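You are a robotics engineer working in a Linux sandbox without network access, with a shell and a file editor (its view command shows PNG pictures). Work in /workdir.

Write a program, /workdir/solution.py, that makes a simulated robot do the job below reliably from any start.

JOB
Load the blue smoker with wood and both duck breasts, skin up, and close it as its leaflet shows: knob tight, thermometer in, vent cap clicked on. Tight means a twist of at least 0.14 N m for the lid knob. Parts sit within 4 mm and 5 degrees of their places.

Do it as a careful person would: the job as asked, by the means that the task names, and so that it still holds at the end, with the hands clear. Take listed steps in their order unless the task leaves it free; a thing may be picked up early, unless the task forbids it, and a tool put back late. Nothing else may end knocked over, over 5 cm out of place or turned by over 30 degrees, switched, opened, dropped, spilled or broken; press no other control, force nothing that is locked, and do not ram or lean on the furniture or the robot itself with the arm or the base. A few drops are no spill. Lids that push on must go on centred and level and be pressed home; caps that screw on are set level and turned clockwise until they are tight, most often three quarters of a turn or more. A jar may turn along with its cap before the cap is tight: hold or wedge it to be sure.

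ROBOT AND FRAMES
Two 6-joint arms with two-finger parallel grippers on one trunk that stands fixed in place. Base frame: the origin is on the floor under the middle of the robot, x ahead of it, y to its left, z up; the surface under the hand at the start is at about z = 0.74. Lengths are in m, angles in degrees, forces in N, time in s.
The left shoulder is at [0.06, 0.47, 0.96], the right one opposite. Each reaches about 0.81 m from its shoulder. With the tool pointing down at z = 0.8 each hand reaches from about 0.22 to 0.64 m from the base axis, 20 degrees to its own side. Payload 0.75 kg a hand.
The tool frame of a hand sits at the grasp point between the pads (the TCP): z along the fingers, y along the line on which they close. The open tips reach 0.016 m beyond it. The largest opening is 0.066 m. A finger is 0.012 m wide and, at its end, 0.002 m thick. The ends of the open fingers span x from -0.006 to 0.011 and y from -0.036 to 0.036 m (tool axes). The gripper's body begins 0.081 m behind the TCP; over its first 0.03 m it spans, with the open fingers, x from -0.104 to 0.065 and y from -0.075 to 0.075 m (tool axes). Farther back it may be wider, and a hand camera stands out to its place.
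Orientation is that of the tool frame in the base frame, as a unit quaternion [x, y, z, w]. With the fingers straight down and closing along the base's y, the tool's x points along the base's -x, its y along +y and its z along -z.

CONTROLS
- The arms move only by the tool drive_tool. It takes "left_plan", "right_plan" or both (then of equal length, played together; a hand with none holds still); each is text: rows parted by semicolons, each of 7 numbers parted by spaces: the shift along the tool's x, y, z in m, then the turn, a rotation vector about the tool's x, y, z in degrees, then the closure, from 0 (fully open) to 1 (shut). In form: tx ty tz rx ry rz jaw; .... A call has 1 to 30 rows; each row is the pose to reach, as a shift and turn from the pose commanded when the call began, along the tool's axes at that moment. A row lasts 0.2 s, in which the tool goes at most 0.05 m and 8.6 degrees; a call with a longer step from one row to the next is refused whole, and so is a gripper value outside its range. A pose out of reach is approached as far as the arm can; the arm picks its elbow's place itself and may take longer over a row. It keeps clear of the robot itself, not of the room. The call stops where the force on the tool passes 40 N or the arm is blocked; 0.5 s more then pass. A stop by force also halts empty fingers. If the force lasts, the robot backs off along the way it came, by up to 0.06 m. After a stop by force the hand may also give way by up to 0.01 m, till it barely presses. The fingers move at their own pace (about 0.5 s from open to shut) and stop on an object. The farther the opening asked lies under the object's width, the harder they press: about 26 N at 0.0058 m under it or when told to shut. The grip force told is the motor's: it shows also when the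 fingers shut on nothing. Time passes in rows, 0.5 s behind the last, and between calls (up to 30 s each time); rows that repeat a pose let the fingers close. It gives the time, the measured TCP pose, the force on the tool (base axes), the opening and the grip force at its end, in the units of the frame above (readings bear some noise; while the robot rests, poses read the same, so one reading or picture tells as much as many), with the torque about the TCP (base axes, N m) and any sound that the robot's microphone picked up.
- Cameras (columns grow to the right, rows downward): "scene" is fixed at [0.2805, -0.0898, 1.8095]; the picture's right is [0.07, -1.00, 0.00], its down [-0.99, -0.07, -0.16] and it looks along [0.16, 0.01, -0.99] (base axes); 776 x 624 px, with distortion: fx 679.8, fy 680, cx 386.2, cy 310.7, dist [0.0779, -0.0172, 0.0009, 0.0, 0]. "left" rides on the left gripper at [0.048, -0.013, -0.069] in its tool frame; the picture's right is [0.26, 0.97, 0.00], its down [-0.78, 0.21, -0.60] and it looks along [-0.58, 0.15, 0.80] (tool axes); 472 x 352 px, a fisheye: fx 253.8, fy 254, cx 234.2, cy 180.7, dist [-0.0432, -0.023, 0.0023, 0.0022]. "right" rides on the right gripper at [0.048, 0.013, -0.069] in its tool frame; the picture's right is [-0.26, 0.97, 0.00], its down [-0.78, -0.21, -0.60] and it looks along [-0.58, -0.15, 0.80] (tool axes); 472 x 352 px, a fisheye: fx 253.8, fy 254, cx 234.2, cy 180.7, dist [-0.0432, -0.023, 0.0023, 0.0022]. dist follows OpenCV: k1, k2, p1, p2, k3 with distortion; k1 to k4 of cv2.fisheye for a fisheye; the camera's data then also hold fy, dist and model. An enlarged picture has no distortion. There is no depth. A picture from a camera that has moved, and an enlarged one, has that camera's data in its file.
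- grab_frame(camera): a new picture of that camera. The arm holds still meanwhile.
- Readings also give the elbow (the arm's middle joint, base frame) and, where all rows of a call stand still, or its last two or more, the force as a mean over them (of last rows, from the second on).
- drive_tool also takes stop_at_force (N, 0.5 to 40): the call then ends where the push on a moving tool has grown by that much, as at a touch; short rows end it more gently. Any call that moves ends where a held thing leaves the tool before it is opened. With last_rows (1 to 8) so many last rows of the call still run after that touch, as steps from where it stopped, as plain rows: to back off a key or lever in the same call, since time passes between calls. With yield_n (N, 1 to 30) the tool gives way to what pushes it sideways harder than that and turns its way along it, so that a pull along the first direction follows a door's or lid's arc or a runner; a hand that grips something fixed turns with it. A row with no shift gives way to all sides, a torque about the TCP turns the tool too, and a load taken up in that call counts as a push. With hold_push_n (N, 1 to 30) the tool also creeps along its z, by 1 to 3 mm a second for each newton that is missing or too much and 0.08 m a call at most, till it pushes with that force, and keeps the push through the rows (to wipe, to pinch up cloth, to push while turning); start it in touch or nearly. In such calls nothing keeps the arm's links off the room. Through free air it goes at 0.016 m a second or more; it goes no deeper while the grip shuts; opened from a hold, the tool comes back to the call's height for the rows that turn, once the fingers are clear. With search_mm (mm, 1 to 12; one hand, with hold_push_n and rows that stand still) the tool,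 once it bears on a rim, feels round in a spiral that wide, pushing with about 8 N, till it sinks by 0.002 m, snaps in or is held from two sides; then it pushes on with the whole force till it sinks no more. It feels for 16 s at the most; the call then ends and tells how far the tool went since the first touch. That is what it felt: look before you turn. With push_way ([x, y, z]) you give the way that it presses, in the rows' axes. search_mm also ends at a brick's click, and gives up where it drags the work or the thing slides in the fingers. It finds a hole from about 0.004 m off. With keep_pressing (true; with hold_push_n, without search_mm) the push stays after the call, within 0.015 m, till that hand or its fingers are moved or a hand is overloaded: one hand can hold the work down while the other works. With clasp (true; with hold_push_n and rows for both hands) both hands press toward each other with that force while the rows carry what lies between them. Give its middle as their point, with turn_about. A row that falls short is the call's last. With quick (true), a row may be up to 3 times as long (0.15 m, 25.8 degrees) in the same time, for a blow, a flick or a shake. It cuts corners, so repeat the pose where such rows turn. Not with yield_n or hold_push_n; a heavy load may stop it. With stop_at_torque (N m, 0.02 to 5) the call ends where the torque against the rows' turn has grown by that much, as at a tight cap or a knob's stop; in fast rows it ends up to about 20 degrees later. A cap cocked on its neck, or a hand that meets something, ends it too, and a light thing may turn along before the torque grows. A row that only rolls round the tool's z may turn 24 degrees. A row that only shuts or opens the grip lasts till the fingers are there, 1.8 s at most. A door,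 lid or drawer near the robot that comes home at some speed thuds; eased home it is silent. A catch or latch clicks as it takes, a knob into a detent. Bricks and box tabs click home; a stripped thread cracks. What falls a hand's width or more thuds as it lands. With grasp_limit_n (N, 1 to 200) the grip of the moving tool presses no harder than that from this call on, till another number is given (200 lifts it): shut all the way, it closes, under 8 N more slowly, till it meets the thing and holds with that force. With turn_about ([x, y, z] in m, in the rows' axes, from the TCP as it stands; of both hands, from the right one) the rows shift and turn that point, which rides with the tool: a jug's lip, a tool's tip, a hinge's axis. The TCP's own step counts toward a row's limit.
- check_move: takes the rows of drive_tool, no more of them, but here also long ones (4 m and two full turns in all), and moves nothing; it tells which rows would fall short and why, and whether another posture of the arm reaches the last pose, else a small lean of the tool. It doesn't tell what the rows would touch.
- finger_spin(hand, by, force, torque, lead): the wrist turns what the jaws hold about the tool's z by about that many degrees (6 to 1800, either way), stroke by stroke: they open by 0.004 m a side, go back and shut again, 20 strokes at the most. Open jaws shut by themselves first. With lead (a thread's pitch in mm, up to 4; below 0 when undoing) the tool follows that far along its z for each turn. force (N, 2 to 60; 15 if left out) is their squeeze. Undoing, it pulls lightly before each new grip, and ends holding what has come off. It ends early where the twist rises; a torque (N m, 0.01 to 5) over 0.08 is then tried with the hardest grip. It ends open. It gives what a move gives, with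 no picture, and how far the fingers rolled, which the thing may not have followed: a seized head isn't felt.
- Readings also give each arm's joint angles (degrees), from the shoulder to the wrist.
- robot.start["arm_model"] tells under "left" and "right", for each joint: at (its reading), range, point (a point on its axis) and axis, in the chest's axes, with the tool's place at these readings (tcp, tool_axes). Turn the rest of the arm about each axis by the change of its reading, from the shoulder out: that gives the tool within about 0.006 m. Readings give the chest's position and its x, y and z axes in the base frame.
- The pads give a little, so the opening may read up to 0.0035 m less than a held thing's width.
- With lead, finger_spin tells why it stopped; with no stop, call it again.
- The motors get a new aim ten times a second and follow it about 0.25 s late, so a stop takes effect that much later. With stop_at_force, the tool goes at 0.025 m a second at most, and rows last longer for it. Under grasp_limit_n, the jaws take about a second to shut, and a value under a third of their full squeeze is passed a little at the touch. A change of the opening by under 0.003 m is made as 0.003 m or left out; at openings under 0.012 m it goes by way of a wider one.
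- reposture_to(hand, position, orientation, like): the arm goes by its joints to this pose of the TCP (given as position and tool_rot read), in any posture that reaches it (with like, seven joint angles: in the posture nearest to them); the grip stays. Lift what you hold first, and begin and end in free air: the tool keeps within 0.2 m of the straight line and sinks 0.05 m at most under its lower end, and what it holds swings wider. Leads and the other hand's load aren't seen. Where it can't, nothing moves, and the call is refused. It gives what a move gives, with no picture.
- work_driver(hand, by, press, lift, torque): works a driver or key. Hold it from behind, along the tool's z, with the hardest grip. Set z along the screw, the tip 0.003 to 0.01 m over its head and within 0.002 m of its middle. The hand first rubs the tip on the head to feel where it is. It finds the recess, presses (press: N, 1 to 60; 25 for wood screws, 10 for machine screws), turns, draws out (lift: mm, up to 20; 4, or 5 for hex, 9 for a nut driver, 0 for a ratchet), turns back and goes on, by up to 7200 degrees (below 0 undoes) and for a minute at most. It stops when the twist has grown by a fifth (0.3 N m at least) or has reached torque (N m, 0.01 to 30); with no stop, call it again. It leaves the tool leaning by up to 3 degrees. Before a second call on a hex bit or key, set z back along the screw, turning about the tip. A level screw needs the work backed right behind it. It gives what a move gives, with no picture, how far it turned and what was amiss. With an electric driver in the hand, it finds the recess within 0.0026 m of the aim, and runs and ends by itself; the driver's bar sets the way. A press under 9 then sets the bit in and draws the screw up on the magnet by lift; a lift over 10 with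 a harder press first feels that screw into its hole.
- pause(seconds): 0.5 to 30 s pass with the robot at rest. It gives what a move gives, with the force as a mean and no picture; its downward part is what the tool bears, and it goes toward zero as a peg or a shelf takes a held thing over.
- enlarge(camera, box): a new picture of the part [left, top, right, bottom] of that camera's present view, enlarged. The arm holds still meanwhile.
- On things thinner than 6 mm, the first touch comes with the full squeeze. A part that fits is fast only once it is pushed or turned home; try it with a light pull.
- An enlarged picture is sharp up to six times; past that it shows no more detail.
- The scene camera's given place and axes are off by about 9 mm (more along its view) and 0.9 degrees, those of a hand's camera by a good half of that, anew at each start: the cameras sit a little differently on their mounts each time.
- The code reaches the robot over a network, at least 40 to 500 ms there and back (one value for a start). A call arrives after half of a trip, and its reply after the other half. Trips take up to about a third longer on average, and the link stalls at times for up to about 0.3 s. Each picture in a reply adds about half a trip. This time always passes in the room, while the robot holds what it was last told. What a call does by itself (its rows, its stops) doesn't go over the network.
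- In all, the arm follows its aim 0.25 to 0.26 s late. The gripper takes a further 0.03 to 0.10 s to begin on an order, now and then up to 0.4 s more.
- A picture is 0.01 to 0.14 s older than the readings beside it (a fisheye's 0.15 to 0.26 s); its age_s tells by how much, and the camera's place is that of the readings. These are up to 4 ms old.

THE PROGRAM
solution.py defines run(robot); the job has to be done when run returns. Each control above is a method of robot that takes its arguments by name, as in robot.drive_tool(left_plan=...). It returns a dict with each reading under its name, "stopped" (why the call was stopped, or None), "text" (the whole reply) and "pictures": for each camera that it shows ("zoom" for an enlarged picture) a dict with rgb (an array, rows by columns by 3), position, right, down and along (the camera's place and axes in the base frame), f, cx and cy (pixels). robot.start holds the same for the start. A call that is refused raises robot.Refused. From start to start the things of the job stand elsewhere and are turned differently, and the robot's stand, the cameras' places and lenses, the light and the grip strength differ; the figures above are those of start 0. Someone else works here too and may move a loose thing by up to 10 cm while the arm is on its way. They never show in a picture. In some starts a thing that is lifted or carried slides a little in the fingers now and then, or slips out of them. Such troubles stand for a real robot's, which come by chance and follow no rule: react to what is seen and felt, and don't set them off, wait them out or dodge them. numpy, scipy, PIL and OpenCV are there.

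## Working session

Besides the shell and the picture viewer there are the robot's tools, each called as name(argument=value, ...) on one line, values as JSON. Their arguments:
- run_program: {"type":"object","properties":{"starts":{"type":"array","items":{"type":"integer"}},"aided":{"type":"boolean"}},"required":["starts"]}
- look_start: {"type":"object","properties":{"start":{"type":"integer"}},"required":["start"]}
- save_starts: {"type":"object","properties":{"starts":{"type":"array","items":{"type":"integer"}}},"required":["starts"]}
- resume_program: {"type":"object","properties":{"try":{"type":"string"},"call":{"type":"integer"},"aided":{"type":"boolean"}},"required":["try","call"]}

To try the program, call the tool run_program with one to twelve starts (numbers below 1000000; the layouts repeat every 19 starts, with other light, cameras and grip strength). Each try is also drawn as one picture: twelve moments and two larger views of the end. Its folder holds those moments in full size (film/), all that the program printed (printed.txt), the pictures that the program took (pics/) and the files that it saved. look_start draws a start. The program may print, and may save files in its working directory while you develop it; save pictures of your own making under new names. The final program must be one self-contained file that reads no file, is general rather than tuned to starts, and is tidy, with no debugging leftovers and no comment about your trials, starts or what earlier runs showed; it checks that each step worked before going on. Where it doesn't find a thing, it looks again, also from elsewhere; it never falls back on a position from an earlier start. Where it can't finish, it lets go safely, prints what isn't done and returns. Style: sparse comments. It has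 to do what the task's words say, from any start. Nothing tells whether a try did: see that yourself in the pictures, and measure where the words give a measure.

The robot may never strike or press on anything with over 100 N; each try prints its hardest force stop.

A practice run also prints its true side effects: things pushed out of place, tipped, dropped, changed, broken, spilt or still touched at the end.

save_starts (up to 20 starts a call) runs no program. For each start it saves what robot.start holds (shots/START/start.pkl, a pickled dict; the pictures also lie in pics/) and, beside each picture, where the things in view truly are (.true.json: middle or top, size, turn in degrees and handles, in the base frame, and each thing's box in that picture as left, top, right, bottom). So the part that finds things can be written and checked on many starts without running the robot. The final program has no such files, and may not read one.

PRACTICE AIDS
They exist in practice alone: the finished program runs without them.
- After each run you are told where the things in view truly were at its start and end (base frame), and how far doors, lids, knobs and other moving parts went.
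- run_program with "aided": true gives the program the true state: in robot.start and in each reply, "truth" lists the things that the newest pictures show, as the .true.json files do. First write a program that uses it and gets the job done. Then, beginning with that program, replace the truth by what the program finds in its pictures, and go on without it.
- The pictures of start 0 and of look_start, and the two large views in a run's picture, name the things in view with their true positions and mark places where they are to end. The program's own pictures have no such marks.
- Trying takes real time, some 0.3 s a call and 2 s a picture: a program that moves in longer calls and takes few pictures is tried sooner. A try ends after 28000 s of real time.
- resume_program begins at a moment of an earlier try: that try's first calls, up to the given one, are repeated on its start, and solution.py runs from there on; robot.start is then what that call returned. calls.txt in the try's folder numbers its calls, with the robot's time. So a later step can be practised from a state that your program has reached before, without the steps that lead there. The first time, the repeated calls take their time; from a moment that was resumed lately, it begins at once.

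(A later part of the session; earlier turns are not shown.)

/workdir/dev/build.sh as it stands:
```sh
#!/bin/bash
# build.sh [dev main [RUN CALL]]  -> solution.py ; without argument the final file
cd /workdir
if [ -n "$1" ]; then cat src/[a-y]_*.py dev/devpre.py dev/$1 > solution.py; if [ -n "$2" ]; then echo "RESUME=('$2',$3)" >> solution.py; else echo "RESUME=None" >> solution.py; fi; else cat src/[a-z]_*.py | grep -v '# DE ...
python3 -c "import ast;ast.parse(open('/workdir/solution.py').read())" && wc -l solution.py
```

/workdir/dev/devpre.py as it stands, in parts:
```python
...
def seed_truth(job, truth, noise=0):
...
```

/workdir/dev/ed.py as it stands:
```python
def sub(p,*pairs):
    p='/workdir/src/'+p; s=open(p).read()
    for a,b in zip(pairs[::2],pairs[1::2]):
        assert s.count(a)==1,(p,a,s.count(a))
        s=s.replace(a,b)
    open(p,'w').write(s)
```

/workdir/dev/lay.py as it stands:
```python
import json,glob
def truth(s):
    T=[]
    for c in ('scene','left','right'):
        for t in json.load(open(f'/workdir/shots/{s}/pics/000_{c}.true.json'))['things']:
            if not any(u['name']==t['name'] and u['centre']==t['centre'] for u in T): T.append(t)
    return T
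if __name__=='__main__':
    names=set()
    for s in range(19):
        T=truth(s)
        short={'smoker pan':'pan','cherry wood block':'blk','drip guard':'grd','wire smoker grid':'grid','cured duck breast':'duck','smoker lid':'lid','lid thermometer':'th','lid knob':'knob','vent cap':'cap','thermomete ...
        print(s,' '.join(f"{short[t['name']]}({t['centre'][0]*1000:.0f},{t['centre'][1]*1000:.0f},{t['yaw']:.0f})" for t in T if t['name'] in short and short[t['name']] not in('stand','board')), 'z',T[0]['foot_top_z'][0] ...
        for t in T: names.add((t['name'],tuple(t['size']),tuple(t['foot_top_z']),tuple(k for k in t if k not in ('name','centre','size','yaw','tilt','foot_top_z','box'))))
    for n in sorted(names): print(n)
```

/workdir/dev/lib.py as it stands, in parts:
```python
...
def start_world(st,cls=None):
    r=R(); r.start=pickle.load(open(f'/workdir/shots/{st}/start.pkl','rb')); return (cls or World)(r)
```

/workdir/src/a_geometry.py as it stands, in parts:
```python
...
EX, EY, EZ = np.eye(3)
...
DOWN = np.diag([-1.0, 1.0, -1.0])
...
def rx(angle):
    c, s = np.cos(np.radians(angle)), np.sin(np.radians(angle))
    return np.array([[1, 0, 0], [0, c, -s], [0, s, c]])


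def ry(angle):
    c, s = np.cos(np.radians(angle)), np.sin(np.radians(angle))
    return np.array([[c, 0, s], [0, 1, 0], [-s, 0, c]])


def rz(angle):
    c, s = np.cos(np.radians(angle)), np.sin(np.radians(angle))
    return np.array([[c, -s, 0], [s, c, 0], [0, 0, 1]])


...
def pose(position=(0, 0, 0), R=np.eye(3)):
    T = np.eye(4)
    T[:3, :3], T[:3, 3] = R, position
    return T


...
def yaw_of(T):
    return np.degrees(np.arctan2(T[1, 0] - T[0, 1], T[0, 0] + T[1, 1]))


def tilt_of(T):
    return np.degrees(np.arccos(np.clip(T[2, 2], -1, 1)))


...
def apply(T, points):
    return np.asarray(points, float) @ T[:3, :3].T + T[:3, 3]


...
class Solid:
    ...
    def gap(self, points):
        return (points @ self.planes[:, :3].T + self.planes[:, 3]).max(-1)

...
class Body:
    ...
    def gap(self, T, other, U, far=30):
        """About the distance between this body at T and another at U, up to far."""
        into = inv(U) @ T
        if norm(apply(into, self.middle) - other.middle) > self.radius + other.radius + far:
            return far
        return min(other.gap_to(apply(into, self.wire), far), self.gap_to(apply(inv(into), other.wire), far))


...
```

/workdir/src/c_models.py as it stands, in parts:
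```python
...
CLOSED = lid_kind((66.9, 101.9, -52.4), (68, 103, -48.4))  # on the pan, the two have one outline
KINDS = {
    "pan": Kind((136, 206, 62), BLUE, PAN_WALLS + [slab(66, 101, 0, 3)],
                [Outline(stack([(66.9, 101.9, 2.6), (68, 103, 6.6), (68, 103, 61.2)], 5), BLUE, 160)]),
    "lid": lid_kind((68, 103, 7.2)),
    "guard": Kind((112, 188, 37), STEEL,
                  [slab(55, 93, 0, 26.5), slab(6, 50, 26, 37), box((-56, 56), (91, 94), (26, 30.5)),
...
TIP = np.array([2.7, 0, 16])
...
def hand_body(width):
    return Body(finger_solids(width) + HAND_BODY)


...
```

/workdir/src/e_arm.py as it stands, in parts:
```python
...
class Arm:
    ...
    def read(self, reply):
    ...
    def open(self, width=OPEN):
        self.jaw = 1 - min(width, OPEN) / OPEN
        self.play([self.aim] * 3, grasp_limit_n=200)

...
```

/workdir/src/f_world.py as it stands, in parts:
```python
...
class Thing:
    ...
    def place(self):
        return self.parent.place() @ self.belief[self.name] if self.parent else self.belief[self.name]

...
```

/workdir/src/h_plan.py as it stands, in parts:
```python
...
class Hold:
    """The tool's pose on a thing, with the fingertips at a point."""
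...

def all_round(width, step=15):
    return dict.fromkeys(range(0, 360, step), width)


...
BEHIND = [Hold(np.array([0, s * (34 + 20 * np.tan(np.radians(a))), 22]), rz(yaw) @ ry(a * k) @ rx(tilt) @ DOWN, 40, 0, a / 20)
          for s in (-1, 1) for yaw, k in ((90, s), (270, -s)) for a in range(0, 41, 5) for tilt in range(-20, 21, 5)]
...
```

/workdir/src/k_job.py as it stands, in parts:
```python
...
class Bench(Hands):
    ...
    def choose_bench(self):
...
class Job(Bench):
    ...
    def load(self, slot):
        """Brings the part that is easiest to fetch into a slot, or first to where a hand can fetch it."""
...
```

```bash
cd /workdir; cat dev/dry.py; cat dev/main_a.py dev/main_d.py; grep -n "BEHIND" -A3 solution.py | head -40; grep -n "def shove" -A14 solution.py
```

```text
# planner dry run on the 19 layouts
from lib import *
from lay import truth
class Dry(Job):
    def is_bare(s,o): return o[:,1].max()<s.edge-10 and not ((o[:,0]>405)&(o[:,1]<s.py-375)).any() and o[:,1].min()>s.ymin
    def shove(s,t,ch,goal): s.drag(t,ch,goal)
    def set_aside(s,t,plan,via=()):
        c,arm,hold,goal=plan; s.out.append(f"{t.name}>{arm.name[0]}{hold.note[:3]}({goal[0,3]:.0f},{goal[1,3]:.0f},{yaw_of(goal):.0f})c{c:.0f}"); t.attach(None,goal,[1]*6)
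    def drag(s,t,ch,goal):
        p=plan_drag(s.arms,t,ch,goal,s.layout(t))
        if not p: raise Trouble('drag '+t.name)
        arm,hold,end=p; s.out.append(f"drag {t.name} {arm.name[0]}{hold.note[:3]}({end[0,3]:.0f},{end[1,3]:.0f})"); t.attach(None,end,[1]*6)
    def grasp(s,arm,t,hold): s.g=t,hold
    def put(s,arm,b,goal):
        t,hold=s.g; s.out.append(f"{t.name[:2]}:{arm.name[0]}{hold.note[1:]}{ik(arm.side,t.place()@hold.T)[2]:.0f}/{ik(arm.side,b.place()@goal@hold.T)[2]:.0f}"); t.attach(b,goal,[1]*6)
def dry(st,shake=None):
    r=R(); r.start=pickle.load(open(f'/workdir/shots/{st}/start.pkl','rb')); j=Dry(r); seed_truth(j,truth(st)); j.out=[]; t0=time.time()
    j.edge=j.things['lid'].place()[1,3]+85; j.py=j.things['pan'].place()[1,3]; j.ymin=-300 if st==6 else -600
    j.home=j.things['stand'].place()
    if shake: shake(j)
    try:
        for _ in range(16):
            if not j.fetch_pan(): break
        else: raise Trouble('loop')
        for _ in range(16):
            if j.open_slots(): j.load(j.open_slots()[0])
        for _ in range(5):
            if not j.stand_is_home(45,27): j.return_stand()
        j.out.append('home %s'%between(j.things['stand'].place(),j.home)[[0,1,5]].round())
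    except Trouble as e: j.out.append('!!! '+str(e))
    print(st,'%.0fs'%(time.time()-t0),' '.join(j.out).replace(', ',','),flush=True)
if __name__=='__main__':
    for st in (map(int,sys.argv[1:]) if sys.argv[1:] else range(19)): dry(st)

def run(robot):
    robot=Spy(robot)
    j=_JOB[0]=load_state(Job,robot,*RESUME) if RESUME else Job(robot)
    do_job(j); trace('END real',round(time.time()-_T0),'cpu',round(time.process_time()))

# forced drops: {sort: (index of the lift of that sort, share of the way)}
PLANS = {
 0: {'block': (1, .5), 'duck': (0, .5), 'knob': (0, .4), 'cap': (0, .3), 'thermometer': (0, .3)},
 1: {'stand': (0, .5), 'guard': (1, .5), 'grid': (0, .5), 'lid': (0, .4)},
}
class Dropper(Job):
    def carry(s, arm, goal, margin):
        sort = arm.held.sort; n = s.lifts[sort] = s.lifts.get(sort, -1) + 1
        if sort not in s.plan or s.plan[sort][0] != n: return super().carry(arm, goal, margin)
        go = arm.go
        def cut(T, step=25, **k):
            if step != 20: return go(T, step, **k)
            path = arm.path(arm.place(), T, step); arm.follow(path[:max(1, int(len(path) * s.plan[sort][1]))])
            trace('FORCED DROP', sort, arm.held.place()[:3, 3]); arm.open(arm.hold.release); arm.shut(200); raise Stopped('forced drop of the ' + sort)
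        arm.go = cut
        try: super().carry(arm, goal, margin)
        finally: del arm.go
def run(robot):
    robot=Spy(robot); trace('cwd', os.getcwd())
    j=_JOB[0]=load_state(Dropper,robot,*RESUME) if RESUME else Dropper(robot)
    m = re.search(r'start(\d+)', os.getcwd()); k = int(m.group(1)) if m else int(j.arms[0].q[0] * 10)
    j.lifts = {}; j.plan = PLANS[k % len(PLANS)]; trace('PLAN', j.plan)
    do_job(j); trace('END real',round(time.time()-_T0),'cpu',round(time.process_time()))
1399:BEHIND = [hold for y in (-34, 34) for hold in holds((0, y, 26), {0: 0, 180: 0}, 45, SIDEWAYS, (0,))]
1400-BAR_ENDS = [hold for y in (-43, 43) for hold in holds((0, y, 28.5), {90: 12, 270: 12}, 45, SIDEWAYS, (10,))]
1401-
1402-
--
1885:                return self.shove(stand, BEHIND, spot)
1886-            if stand.kind.gap(spot, pan.kind, pan.place(), 50) > 47:
1887-                plan = plan_move(self.arms, "stand", here, [spot], layout, layout, 8)
1888-                if plan:
1710:    def shove(self, thing, choices, goal):
1711-        """Slides a light thing with the shut fingers."""
1712-        arm, hold, end = plan_drag(self.arms, thing, choices, goal, self.layout(thing))
1713-        aim = self.approach(arm, thing, hold)
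1714-        arm.go(aim(), 6)
1715-        arm.go(end @ hold.T, 4)
1716-        thing.attach(None, end, [3, 3, 0.3, 0.2, 0.2, 5])
1717-        arm.go(arm.over(arm.place(), TABLE + 120), 10)
1718-        self.look(arm, thing)
1719-
1720-
1721-# ---------------------------------------------------------------- making room
1722-
1723-TURNS = {"block": (0, 180), "guard": (0, 180), "grid": (0, 180), "knob": range(0, 360, 45), "cap": range(0, 360, 45)}
1724-RIGHTING = 74  # as far as a hand can tip over next to the table
```

```bash
cd /workdir; cat dev/devpre.py; cat dev/rep.sh dev/tr.sh dev/st.py; cat src/a_geometry.py
```

```text
import pickle, time, os
np.set_printoptions(precision=1, suppress=True, linewidth=200)
DBG = []; _N = [0]; _TRUTH = []; _T0 = time.time()
NAMES={'smoker pan':'pan','cherry wood block':'block','drip guard':'guard','wire smoker grid':'grid','cured duck breast':'duck','smoker lid':'lid','lid thermometer':'thermometer','lid knob':'knob','vent cap':'cap','thermometer stand':'stand','narrow meat board':'board'}
_CALLS = [0]; _JOB = [None]
def trace(*a):
    with open('trace.txt', 'a') as f: print(_CALLS[0], *a, file=f)
def brief(r):
    t = r['text'].split('\n'); i = [k for k, l in enumerate(t) if l.startswith('chest axes')]
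    return ' | '.join(l for l in (t[i[0] + 1:] if i else t) if not l.startswith(('truth', 'stops so far')))[:400]
def mark(shot):
    _N[0] += 1; shot.n = _N[0]; return _N[0]
def keep(shot):
    if shot is None: return
    pickle.dump(dict(lens=shot.lens, T=shot.T, free=np.packbits(shot.free), dbg=[(u, w) for s, u, w in DBG if s is shot], truth=list(_TRUTH), state={t.name: (t.sort, t.place(), t.parent and t.parent.name) for t in _JOB[0].things.values()}, arms=[(a.q, a.width, a.place()) for a in _JOB[0].arms]), open('shot%03d.pkl' % shot.n, 'wb')); DBG.clear()
def tpose(t): return flat(t['centre'][0]*1000, t['centre'][1]*1000, t['yaw'], t['foot_top_z'][0]*1000)
def true_of(thing):
    c = [t for t in _TRUTH if NAMES.get(t['name']) == thing.sort]
    return min(c, key=lambda t: norm(np.array(t['centre'][:2]) * 1000 - thing.place()[:2, 3])) if c else None
def audit(world, thing, other):
    mid = lambda t: apply(t.place(), [0, 0, t.kind.size[2] / 2])
    a = true_of(thing); b = true_of(other) if isinstance(other, Thing) else None
    if not a: return
    e = mid(thing) - np.array(a['centre']) * 1000; dy = yaw_of(thing.place()) - a['yaw']; rel = ''
    if b:
        e = e - (mid(other) - np.array(b['centre']) * 1000); dy -= yaw_of(other.place()) - b['yaw']
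        rel = 'true rel %s yaw %.1f' % (rz(-b['yaw']) @ (np.array(a['centre']) - b['centre']) * 1000 + [0, 0, (other.kind.size[2] - thing.kind.size[2]) / 2], wrap(a['yaw'] - b['yaw']))
    trace('  AUDIT', thing.name, 'vs', other.name if b else 'world', 'err', e, 'yaw %.1f' % wrap(dy, 180), 'tilt est %.1f true' % tilt_of(thing.place()), a['tilt'], rel)
class Spy:
    def __init__(s, robot): s.robot = robot; s.start = robot.start; s.Refused = robot.Refused; _TRUTH[:] = robot.start.get('truth', [])
    def __getattr__(s, name):
        def call(**k):
            r = getattr(s.robot, name)(**k); _CALLS[0] += 1
            if 'truth' in r and r.get('pictures'): _TRUTH[:] = r['truth']
            return r
        return call
def seed_truth(job, truth, noise=0):
    count = {}
    for t in truth:
        sort = NAMES.get(t['name'])
        if not sort: continue
        count[sort] = count.get(sort, 0) + 1
        name = f'{sort} {count[sort]}' if sort in ('block', 'duck') else sort
        th = job.things[name]; th.attach(None, tpose(t), [1.5, 1.5, .3, .1, .1, 1.5])
    if not job.things['board'].found:
        a, b = (job.things[f'duck {k}'].place() for k in (1, 2)); m = (a + b)[:3, 3] / 2; d = (a - b)[:2, 3] * np.sign(b[1, 3] - a[1, 3])
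        th = job.things['board']; th.attach(None, flat(m[0], m[1], np.degrees(np.arctan2(d[1], d[0]))), [1.5, 1.5, .3, .1, .1, 1.5])
    for n in ('cap', 'thermometer'):
        th = job.things[n]; th.rest(job.things['stand'], th.place()[2, 3] - TABLE, .7, 1)
def save_state(job, tag):
    d = dict(calls=_CALLS[0], belief=job.belief.__dict__, things=[(t.name, {k: v for k, v in t.__dict__.items() if k not in ('belief', 'kind', 'parent', 'origin', 'sighting')}, t.parent and t.parent.name) for t in job.things.values()],
             arms=[{k: (v and v.name if k == 'held' else v) for k, v in a.__dict__.items() if k not in ('robot', 'belief', 'reply', 'hold')} for a in job.arms],
             job={k: v for k, v in job.__dict__.items() if isinstance(v, (np.ndarray, float, int, str)) and k != 'tones'}, lens=job.overview.lens)
    pickle.dump(d, open('state%03d.pkl' % _CALLS[0], 'wb')); trace('STATE', tag)
def load_state(cls, robot, run, call):
    import glob
    d = pickle.load(open(glob.glob('/workdir/runs/%s*/state%03d.pkl' % (run, call))[0], 'rb'))
    robot.start = dict(robot.start, pictures={'scene': d['lens']}); job = cls(robot); job.belief.__dict__.update(d['belief']); job.__dict__.update(d['job']); _CALLS[0] = d['calls']
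    for n, v, _ in d['things']: job.things[n].__dict__.update(v)
    every = job.things | {a.name: a for a in job.arms}
    for n, _, p in d['things']: job.things[n].parent = every.get(p)
    for a, v in zip(job.arms, d['arms']): a.__dict__.update(v); a.held = every.get(a.held); a.reply = robot.start
    return job
#!/bin/bash
# rep.sh RUNDIRPREFIX : short report
for d in /workdir/runs/$1*; do echo "== $d"; grep -E "GRASP|REST|INSPECT|!!!|END|STROKE|twist|stopped" $d/trace.txt | sed -E 's/([0-9]\.[0-9])[0-9]+/\1/g; s/ +/ /g' | cut -c1-${2:-110}; done
#!/bin/bash
# tr.sh RUN from to [regex] [cols]
awk -v a=$2 -v b=$3 '$1>=a && $1<=b' /workdir/runs/$1*/trace.txt | grep -E "${4:-.}" | sed -E 's/([0-9]\.[0-9]{2})[0-9]+/\1/g; s/ +/ /g; s/\[ /[/g' | cut -c1-${5:-170}
# st.py RUNPREFIX.. : last in-hand audit before release, and true final offsets
import sys,re,glob,numpy as np
np.set_printoptions(precision=1,suppress=True,linewidth=200)
rows={}
for pre in sys.argv[1:]:
  for d in sorted(glob.glob(f'/workdir/runs/{pre}*')):
    L=open(d+'/trace.txt').read().split('\n'); last=None; hand=None; insp=None
    for l in L:
        m=re.match(r'\d+ GRASP (\w+)( \d)? (left|right) \((-?\d+)',l)
        if m: hand=m.group(3)[0]+m.group(4); name=m.group(1)+(m.group(2) or ''); seq=[]
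        m=re.match(r'\d+ +AUDIT (\w+)( \d)? vs (pan|lid) err \[(.*?)\] yaw (\S+) .*true rel \[(.*?)\] yaw (\S+)',l)
        if m and hand and m.group(1)+(m.group(2) or '')==name:
            e=np.array(m.group(4).split(),float); t=np.array(m.group(6).split(),float)
            if insp:
                if len(seq)>1: rows.setdefault((m.group(1),int(round(t[1]/45))),[]).append((d[-11:],hand,seq[-2],seq[-1],e,t))
                hand=None
            else: seq.append(e)
        insp=' INSPECT ' in l
for k,v in sorted(rows.items()):
    A=np.array([np.r_[r[2][:2],r[3][:2],r[4][:2],r[5][:2]] for r in v]); print(k,len(v),'held/after/inspect err, true: mean',A.mean(0),'sd',A.std(0))
    if k[0]=='duck':
        for r in v: print('    ',r[0],r[1],r[2][:2],r[3][:2],r[4][:2],r[5][:2])
"""Loads and closes the duck smoker. Lengths are in mm, angles in degrees."""
import itertools
import re
from contextlib import suppress
from functools import lru_cache

import cv2
import numpy as np
from numpy.linalg import inv, norm
from scipy.ndimage import median_filter
from scipy.spatial import ConvexHull
from scipy.spatial.transform import Rotation

EX, EY, EZ = np.eye(3)
TABLE = 740.0
DOWN = np.diag([-1.0, 1.0, -1.0])


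class Trouble(Exception):
    """A step did not work out."""


# ---------------------------------------------------------------- geometry

def turn(vector):
    return cv2.Rodrigues(np.radians(np.asarray(vector, float)))[0]


def turn_of(R):
    return np.degrees(Rotation.from_matrix(R[:3, :3]).as_rotvec())


def rx(angle):
    c, s = np.cos(np.radians(angle)), np.sin(np.radians(angle))
    return np.array([[1, 0, 0], [0, c, -s], [0, s, c]])


def ry(angle):
    c, s = np.cos(np.radians(angle)), np.sin(np.radians(angle))
    return np.array([[c, 0, s], [0, 1, 0], [-s, 0, c]])


def rz(angle):
    c, s = np.cos(np.radians(angle)), np.sin(np.radians(angle))
    return np.array([[c, -s, 0], [s, c, 0], [0, 0, 1]])


def wrap(angle, period=360):
    return (angle + period / 2) % period - period / 2


def unit(v):
    return v / (norm(v, axis=-1, keepdims=True) + 1e-12)


def pose(position=(0, 0, 0), R=np.eye(3)):
    T = np.eye(4)
    T[:3, :3], T[:3, 3] = R, position
    return T


def flat(x, y, yaw, z=TABLE):
    return pose([x, y, z], rz(yaw))


def yaw_of(T):
    return np.degrees(np.arctan2(T[1, 0] - T[0, 1], T[0, 0] + T[1, 1]))


def tilt_of(T):
    return np.degrees(np.arccos(np.clip(T[2, 2], -1, 1)))


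def is_tipped(T):
    return tilt_of(T) > 45


def apply(T, points):
    return np.asarray(points, float) @ T[:3, :3].T + T[:3, 3]


def nudge(T, step):
    return pose(T[:3, 3] + step[:3], turn(step[3:]) @ T[:3, :3])


def between(A, B):
    return np.r_[B[:3, 3] - A[:3, 3], turn_of(B[:3, :3] @ A[:3, :3].T)]


def raised(T, height):
    return pose(T[:3, 3] + height * EZ, T[:3, :3])


def at_height(T, z):
    return raised(T, z - T[2, 3])


def creases_of(hull):
    """The ends of a hull's edges, the faces on their two sides and the cosine between these."""
    face, slot = np.nonzero(hull.neighbors > np.arange(len(hull.neighbors))[:, None])
    faces = face, hull.neighbors[face, slot]
    ends = [hull.points[hull.simplices[face, (slot + k) % 3]] for k in (1, 2)]
    return ends, faces, (hull.equations[faces[0], :3] * hull.equations[faces[1], :3]).sum(1)


class Solid:
    """The convex hull of some corners."""

    def __init__(self, corners):
        self.corners = np.array(corners, float)
        self.hull = ConvexHull(self.corners)
        self.planes = np.unique(self.hull.equations.round(4), axis=0)

    def wire(self):
        ends, _, cosine = creases_of(self.hull)
        return np.vstack([np.linspace(a, b, int(norm(b - a) / 6) + 2) for a, b, c in zip(*ends, cosine) if c < 0.999])

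    def gap(self, points):
        return (points @ self.planes[:, :3].T + self.planes[:, 3]).max(-1)

    def crossing(self, eye, points, grow):
        """Where the rays to the points enter (1 is the point itself); inf if they miss."""
        height = self.planes[:, :3] @ eye + self.planes[:, 3] - grow
        rate = (points - eye) @ self.planes[:, :3].T + 1e-9
        t = -height / rate
        enter, leave = np.where(rate < 0, t, 0).max(1), np.where(rate > 0, t, np.inf).min(1)
        return np.where(enter < leave, enter, np.inf)


class Body:
    """A rigid shape made of solids."""

    def __init__(self, solids):
        self.solids = solids
        self.wire = np.unique(np.vstack([solid.wire() for solid in solids]).round(1), axis=0)
        self.low, self.high = self.wire.min(0), self.wire.max(0)
        self.middle, self.radius = (self.low + self.high) / 2, norm(self.high - self.low) / 2

    def lowest(self, T):
        return (self.wire @ T[2, :3]).min() + T[2, 3]

    def lying(self, R, x, y, z):
        """The pose turned by R with the middle over a point and the lowest corner at height z."""
        return pose(np.r_[[x, y] - (R @ self.middle)[:2], z - self.lowest(pose(R=R))], R)

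    def gap_to(self, points, far):
        points = points[((points > self.low - far) & (points < self.high + far)).all(1)]
        return min([far] + [solid.gap(points).min() for solid in self.solids if len(points)])

    def gap(self, T, other, U, far=30):
        """About the distance between this body at T and another at U, up to far."""
        into = inv(U) @ T
        if norm(apply(into, self.middle) - other.middle) > self.radius + other.radius + far:
            return far
        return min(other.gap_to(apply(into, self.wire), far), self.gap_to(apply(inv(into), other.wire), far))


def heights(points, layout):
    """The height of the topmost surface over some points of the table; layout lists (body, pose)."""
    eye, points = np.r_[points[0, :2], 1e5], np.c_[points[:, :2], np.full(len(points), TABLE)]
    hits = [solid.crossing(apply(inv(T), eye), apply(inv(T), points), 0) for body, T in layout for solid in body.solids]
    return eye[2] + np.minimum(1, np.min(hits, 0)) * (TABLE - eye[2])


def box(xs, ys, zs):
    return Solid(list(itertools.product(xs, ys, zs)))


def slab(a, b, z0, z1):
    return box((-a, a), (-b, b), (z0, z1))


def drum(r, z0, z1, y=0):
    return Solid([rz(a) @ [r, 0, z] + y * EY for a in range(0, 360, 30) for z in (z0, z1)])
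```

View /workdir/start0/pics/000_scene.png

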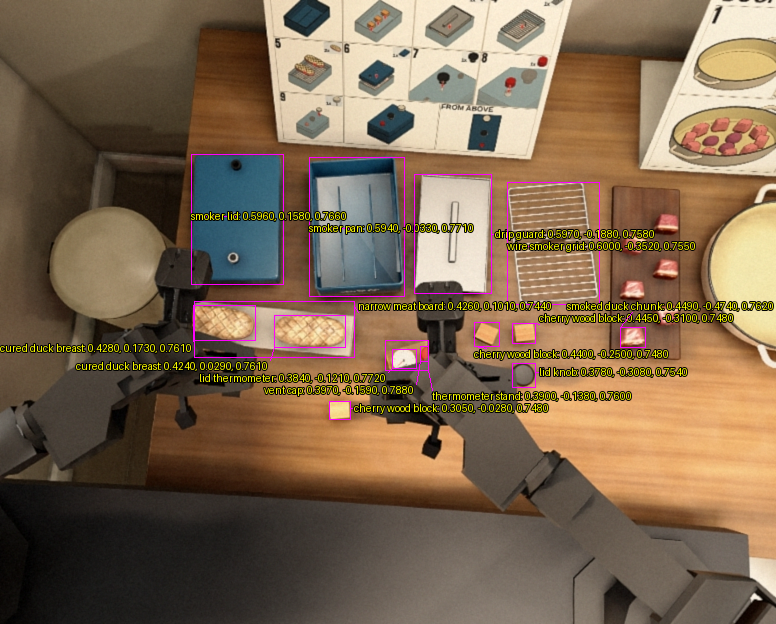

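```bash
cd /workdir/dev; cat lib.py | head -50; for r in 033_start25 033_start20 033_start29 033_start37; do echo == $r; grep -E "GRASP stand|AUDIT stand|STATE|END|!!!" ../runs/$r/trace.txt | tail -22 | sed -E 's/([0-9]\.[0-9])[0-9]+/\1/g; s/ +/ /g' | grep -v "AUDIT" | cut -c1-120; done; ls ../runs/033_start25 | grep -v -E "shot|state"
```

```text
import glob,pickle,sys,json
DBG=[]
for _f in sorted(glob.glob('/workdir/src/[a-y]_*.py')): exec(compile(open(_f).read(),_f,'exec'))
np.set_printoptions(precision=2,suppress=True,linewidth=170)
NAMES={'smoker pan':'pan','cherry wood block':'block','drip guard':'guard','wire smoker grid':'grid','cured duck breast':'duck','smoker lid':'lid','lid thermometer':'thermometer','lid knob':'knob','vent cap':'cap','thermometer stand':'stand','narrow meat board':'board'}
def tpose(t): return flat(t['centre'][0]*1000,t['centre'][1]*1000,t['yaw'],t['foot_top_z'][0]*1000)
def readT(r,h): return pose(np.array(r[h+'_position'])*1000,Rotation.from_quat(r[h+'_tool_rot']).as_matrix())
def readq(r,h):
    side=1 if h=='left' else -1
    q=np.array(r[h+'_joint angles'])[[0,1,3,4,5,6]]*[-side,1,1,-side,1,-side]
    J=jacobian(side,q)/.04; e=between(fk(side,q),readT(r,h))/.04
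    return q+np.linalg.solve(J.T@J+np.eye(6)/.035**2,J.T@e)
def show(shot,dbg=(),k=1,gamma=.65,mask=False,crop=0):
    im=(255*(shot.lens['rgb'][:,:,::-1]/255)**gamma).astype('u1')
    if mask: im[shot.free==0]=im[shot.free==0]//2+np.array([60,0,60],'u1')
    im=cv2.resize(im,None,fx=k,fy=k,interpolation=cv2.INTER_CUBIC if k>1 else cv2.INTER_AREA); U=[]
    for s,u,w in dbg:
        if s is not shot: continue
        U.append(u)
        for x,a in zip(u,w): cv2.circle(im,(int((x[0]+.5)*k*8-4),int((x[1]+.5)*k*8-4)),8,(0,255,0) if a>.3 else (0,0,255),-1,cv2.LINE_AA,3)
    if crop and U:
        U=np.vstack(U)*k; lo=np.maximum(0,U.min(0)-crop).astype(int); hi=(U.max(0)+crop).astype(int); im=im[lo[1]:hi[1],lo[0]:hi[0]]
    return im
def pack(ims,W=1500,out='/workdir/dev/v.png'):
    rows=[];cur=[]
    for i in ims:
        if cur and sum(x.shape[1]+4 for x in cur)+i.shape[1]>W: rows.append(cur);cur=[]
        cur.append(i)
    rows.append(cur); o=[]
    for r in rows:
        H=max(x.shape[0] for x in r); o.append(np.hstack([np.pad(x,((0,H+4-x.shape[0]),(0,4),(0,0))) for x in r]))
    W=max(m.shape[1] for m in o); cv2.imwrite(out,np.vstack([np.pad(m,((0,0),(0,W-m.shape[1]),(0,0))) for m in o]))
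def label(im,t):
    im=np.ascontiguousarray(im); cv2.putText(im,t,(3,13),0,.45,(0,0,0),3); cv2.putText(im,t,(3,13),0,.45,(0,255,255),1); return im
exec(open('/workdir/dev/devpre.py').read())
VERB=[0]; np.set_printoptions(precision=2)
def trace(*a):
    if VERB[0]: print(*a)
def keep(shot): pass
World.focus=None
class R: pass
def start_world(st,cls=None):
    r=R(); r.start=pickle.load(open(f'/workdir/shots/{st}/start.pkl','rb')); return (cls or World)(r)
== 033_start25
629 STATE [('cap', 'lid', -70.1, 41.5)]
688 STATE [('cap', 'lid', -70.1, 41.5)]
722 STATE [('thermometer', 'lid', 83.3, 14)]
744 STATE [('thermometer', 'lid', 83.3, 14)]
777 STATE []
777 GRASP stand left (0, 35, 8) [280.9 166.7 739.5]
814 STATE []
814 GRASP stand left (1, 25, 0) [492.9 34.6 740.1]
873 STATE []
873 GRASP stand left (-1, 26, 0) [451.3 44.1 740. ]
878 !!! the stand is not where it was
896 STATE []
896 GRASP stand left (-1, 21, 0) [451.4 44.1 740. ]
901 !!! the stand is not where it was
919 STATE []
919 GRASP stand left (-1, 25, 0) [451.5 44.1 740. ]
924 !!! the stand is not where it was
942 STATE []
942 END real 1309 cpu 129
== 033_start20
503 STATE [('grid', 'pan', 0, 46.5)]
548 STATE [('duck', 'pan', 46.6, 49.5)]
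555 !!! the duck is not where it was
559 STATE [('duck', 'pan', 46.6, 49.5)]
566 !!! the duck is not where it was
570 STATE [('duck', 'pan', 46.6, 49.5)]
620 STATE [('duck', 'pan', -46.6, 49.5)]
665 STATE [('lid', 'pan', 0, 55)]
706 STATE [('knob', 'lid', 0, 44)]
744 STATE [('cap', 'lid', -70.1, 41.5)]
793 STATE [('cap', 'lid', -70.1, 41.5)]
832 STATE [('thermometer', 'lid', 83.3, 14)]
852 STATE [('thermometer', 'lid', 83.3, 14)]
890 STATE []
890 GRASP stand right (180, 5, 8) [ 289. -196.8 740. ]
924 STATE []
924 GRASP stand right (0, 15, 0) [469.6 -90.5 739.9]
939 STATE []
939 END real 1348 cpu 102
== 033_start29
436 STATE [('block', 'pan', -56, 3.3)]
481 STATE [('guard', 'pan', 0, 3.3)]
528 STATE [('grid', 'pan', 0, 46.5)]
571 STATE [('duck', 'pan', 46.6, 49.5)]
608 STATE [('duck', 'pan', -46.6, 49.5)]
651 STATE [('duck', 'pan', -46.6, 49.5)]
682 STATE [('lid', 'pan', 0, 55)]
745 STATE [('knob', 'lid', 0, 44)]
779 STATE [('cap', 'lid', -70.1, 41.5)]
831 STATE [('cap', 'lid', -70.1, 41.5)]
875 STATE [('thermometer', 'lid', 83.3, 14)]
896 STATE [('thermometer', 'lid', 83.3, 14)]
939 STATE []
939 GRASP stand left (0, 15, 8) [259.7 145.8 739.9]
976 STATE []
976 GRASP stand left (-1, 25, 0) [467.2 42.3 740. ]
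998 STATE [('thermometer', 'lid', 83.3, 14)]
1041 STATE []
1041 END real 1371 cpu 127
== 033_start37
487 STATE [('duck', 'pan', -46.6, 49.5)]
521 STATE [('lid', 'pan', 0, 55)]
563 STATE [('knob', 'lid', 0, 44)]
598 STATE [('cap', 'lid', -70.1, 41.5)]
639 STATE [('cap', 'lid', -70.1, 41.5)]
670 STATE [('thermometer', 'lid', 83.3, 14)]
689 STATE [('thermometer', 'lid', 83.3, 14)]
729 STATE []
729 GRASP stand right (180, 0, 8) [257.7 -2.3 739.8]
764 STATE []
764 GRASP stand right (180, 10, 0) [ 485.4 -171.7 740. ]
779 STATE []
779 GRASP stand right (180, 10, 0) [ 445.1 -165.1 740. ]
795 STATE []
795 GRASP stand right (0, 10, 0) [ 443. -162.9 739.8]
810 STATE []
810 GRASP stand right (0, 10, 0) [ 441.9 -163.5 740. ]
825 STATE []
825 END real 1116 cpu 84
calls.txt
film
film.png
moves.pkl
pics
printed.txt
solution.py
trace.txt
```

```bash
cd /workdir/dev; cat > t20.py <<'E'
from lib import *
from lay import truth
for st in range(19):
    j=start_world(st,Job); seed_truth(j,truth(st)); j.choose_bench()
    s=j.things['stand'].place(); b=j.things['board'].place()
    print(st,'stand',s[:2,3],round(yaw_of(s)),'bench y',round(j.bench[1,3]),'pan',j.things['pan'].place()[:2,3],'board',b[:2,3])
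for d in sorted(glob.glob('/workdir/runs/03[13]*')):
    f=sorted(glob.glob(d+'/state*.pkl'),key=lambda s:int(re.findall(r'state(\d+)',s)[0]))[-1]; s=pickle.load(open(f,'rb'))
    v=s['belief']['value']; print(d[-11:],'lid',v['lid'][:2,3],round(yaw_of(v['lid'])),'stand',v['stand'][:2,3],round(yaw_of(v['stand'])),'home',s['job'].get('home',np.eye(4))[:2,3],round(yaw_of(s['job'].get('home',np.eye(4)))))
E
PYTHONPATH=. python3 t20.py
```

```text
Traceback (most recent call last):
  File "/workdir/dev/t20.py", line 1, in <module>
    from lib import *
  File "/workdir/dev/lib.py", line 3, in <module>
    for _f in sorted(glob.glob('/workdir/src/[a-y]_*.py')): exec(compile(open(_f).read(),_f,'exec'))
                                                            ~~~~^^^^^^^^^^^^^^^^^^^^^^^^^^^^^^^^^^^^
  File "/workdir/src/a_geometry.py", line 7, in <module>
    import cv2
ModuleNotFoundError: No module named 'cv2'
```

```bash
cd /workdir/dev; echo "PP=$PYTHONPATH"; python3 t20.py
```

```text
0 stand [ 390. -138.] -70 bench y -124 pan [594. -33.] board [426. 101.]
1 stand [400. -78.] -85 bench y -50 pan [591.  65.] board [409. 178.]
2 stand [416. -84.] -60 bench y -27 pan [603.  77.] board [432. 197.]
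3 stand [436. -89.] -107 bench y -31 pan [587.  66.] board [403. 196.]
4 stand [432. -71.] -85 bench y -52 pan [610.  64.] board [429. 174.]
5 stand [425.   7.] -77 bench y 0 pan [599. 115.] board [431. 230.]
6 stand [414.  24.] -129 bench y 11 pan [589. 183.] board [415. 302.]
7 stand [426. -39.] -90 bench y -35 pan [596.  69.] board [408. 190.]
8 stand [ 447. -176.] -97 bench y -122 pan [586. -45.] board [415. 103.]
9 stand [432.  64.] -86 bench y 1 pan [587. 174.] board [384. 292.]
10 stand [384.  49.] -104 bench y 17 pan [593. 182.] board [436. 268.]
11 stand [427. -32.] -92 bench y -52 pan [596.  59.] board [415. 174.]
12 stand [456.  22.] -93 bench y 0 pan [605. 167.] board [392. 300.]
13 stand [415.  58.] -60 bench y 0 pan [604. 157.] board [382. 269.]
14 stand [399.  62.] -61 bench y 3 pan [603. 168.] board [382. 267.]
15 stand [461. -82.] -107 bench y -62 pan [599.  66.] board [387. 165.]
16 stand [416.  22.] -98 bench y 18 pan [606. 178.] board [378. 273.]
17 stand [436. -64.] -99 bench y -101 pan [608.  77.] board [357. 124.]
18 stand [ 392. -162.] -126 bench y -144 pan [587. -32.] board [431.  80.]
031_start22 lid [309.92 -20.31] -88 stand [ 306.17 -183.4 ] -90 home [0. 0.] 0
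031_start26 lid [596.96 249.57] -90 stand [ 347.61 -395.98] -91 home [0. 0.] 0
031_start31 lid [303.43  -7.21] -89 stand [307.66 217.76] -90 home [0. 0.] 0
031_start36 lid [ 300.47 -103.23] -89 stand [257.09  59.44] -91 home [0. 0.] 0
033_start20 lid [294.49 -52.95] -88 stand [433.58 -86.59] -95 home [404.25 -90.9 ] -85
033_start25 lid [297.2   16.47] -91 stand [451.5   44.11] -106 home [407.03  35.57] -128
033_start29 lid [293.13  16.61] -91 stand [421.83  44.08] -90 home [381.83  44.08] -104
033_start37 lid [ 296.35 -150.29] -90 stand [ 441.99 -163.51] -114 home [ 393.43 -171.36] -127
```

```bash
cd /workdir/dev; cat > e1.py <<'E'
from ed import sub
import re
s=open('/workdir/src/h_plan.py').read()
i=s.index('BEHIND = ['); k=s.index('BAR_ENDS')
s=s[:i]+'''BEHIND = [behind(side, rx(side * a) @ ry(b) @ rz(yaw) @ DOWN)
          for side, a, b, yaw in itertools.product((-1, 1), range(-15, 31, 5), range(-20, 21, 5), (90, 270))]
'''+s[k:]
s=s.replace('''def all_round(''','''def behind(side, R):
    """A hold with both fingers just behind a long side of the stand, to push it."""
    hand = apply(pose(22 * EZ - R @ TIP, R), hand_body(40).wire)
    y = 24.5 - (side * hand[hand[:, 2] < 43, 1]).min()
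    return Hold(np.array([0, side * y, 22]), R, 40, 0, (tilt_of(R @ DOWN) / 20) ** 2)


def all_round(''')
open('/workdir/src/h_plan.py','w').write(s)
E
python3 e1.py; sed -i 's/    def shove(s,t,ch,goal): s.drag(t,ch,goal)/    def shove(s,t,ch,goal): s.drag(t,[h for h in ch if h.point@(inv(t.place())@goal)[:3,3]<0],goal)/' dry.py
cat > t21.py <<'E'
from lib import *
g=[hand_body(40).gap(h.T,KINDS['stand'],np.eye(4)) for h in BEHIND]; print(np.percentile(g,[0,10,50,90,100]))
E
python3 t21.py; nproc; (for k in "0 1 2 3 4" "5 6 7 8 9" "10 11 12 13 14" "15 16 17 18"; do python3 dry.py $k > "dry_${k%% *}.txt" & done; wait); cat dry_0.txt dry_5.txt dry_10.txt dry_15.txt | sed -E 's/^([0-9]+ [0-9]+s).* th:/\1 th:/'
```

```text
[1.96 2.4  2.5  3.8  4.84]
2
0 14s th:r(0,8)126/86 stand>r(180,20,8)(474,-138,-90)c1 drag stand r(-90,5,0)(426,-138) home [-36.   0.  20.]
1 19s th:r(0,8)127/66 stand>r(180,10,8)(472,-78,-90)c1 drag stand r(-89,18,0)(428,-78) home [-28.   0.   5.]
2 22s th:r(0,8)101/58 stand>r(0,10,8)(484,-84,-82)c0 drag stand r(91,21,0)(432,-84) home [-16.   0.  22.]
3 20s th:r(0,8)114/60 stand>r(0,5,8)(472,-89,-90)c0 home [-36.   0. -17.]
4 33s th:r(0,8)91/67 stand>r(180,15,8)(472,-71,-90)c1 home [-40.   0.   5.]
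5 22s th:r(0,8)89/47 stand>r(0,20,8)(477,7,-90)c6 drag stand l(87,25,0)(451,7) home [-26.   0.  13.]
6 18s th:l(0,8)120/52 stand>l(0,35,8)(494,24,-107)c5 drag stand l(86,32,0)(457,24) home [-43.   0. -22.]
7 24s th:r(0,8)124/61 stand>r(180,20,8)(474,-39,-90)c4 drag stand r(-89,21,0)(426,-39) home [0. 0. 0.]
8 19s th:r(0,8)103/85 stand>r(180,0,8)(471,-176,-90)c0 home [-24.   0.  -7.]
9 24s th:l(0,8)84/47 stand>l(180,10,8)(472,64,-90)c0 home [-40.   0.   4.]
10 26s th:l(0,8)119/55 stand>l(0,10,8)(472,49,-90)c1 drag stand l(-91,18,0)(428,49) home [-44.   0. -14.]
11 28s th:r(0,8)123/67 stand>r(0,15,8)(479,-32,-90)c4 drag stand r(92,22,0)(449,-32) home [-22.   0.  -2.]
12 22s th:l(0,8)126/47 stand>l(180,20,8)(472,22,-90)c2 home [-16.   0.  -3.]
13 19s th:l(0,8)115/47 stand>l(180,10,8)(479,58,-82)c1 drag stand l(-91,18,0)(427,58) home [-12.   0.  22.]
14 17s th:l(0,8)125/48 stand>l(180,10,8)(475,62,-83)c1 drag stand l(-91,18,0)(427,62) home [-28.   0.  22.]
15 22s th:r(0,8)98/70 stand>r(180,15,8)(473,-82,-90)c1 home [-12.   0. -17.]
16 31s th:l(0,8)120/55 stand>l(0,25,8)(472,22,-90)c5 drag stand l(88,22,0)(443,22) home [-27.   0.  -8.]
17 25s th:r(0,8)128/80 stand>r(0,0,8)(476,-64,-90)c4 home [-40.   0.  -9.]
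18 11s th:r(0,8)66/90 stand>r(180,0,8)(488,-162,-104)c0 drag stand r(-90,5,0)(436,-162) home [-44.   0. -22.]
```

```bash
cd /workdir/dev; python3 - <<'E'
s=open('devpre.py').read()
s=s.replace("    for n, _, p in d['things']: job.things[n].parent = every.get(p)\n","    for n, _, p in d['things']: job.things[n].parent = every.get(p)\n    if job.things['pan'].parent: job.things['lid'].kind = CLOSED\n")
open('devpre.py','w').write(s)
E
./build.sh main_a.py
```

```text
2196 solution.py
```

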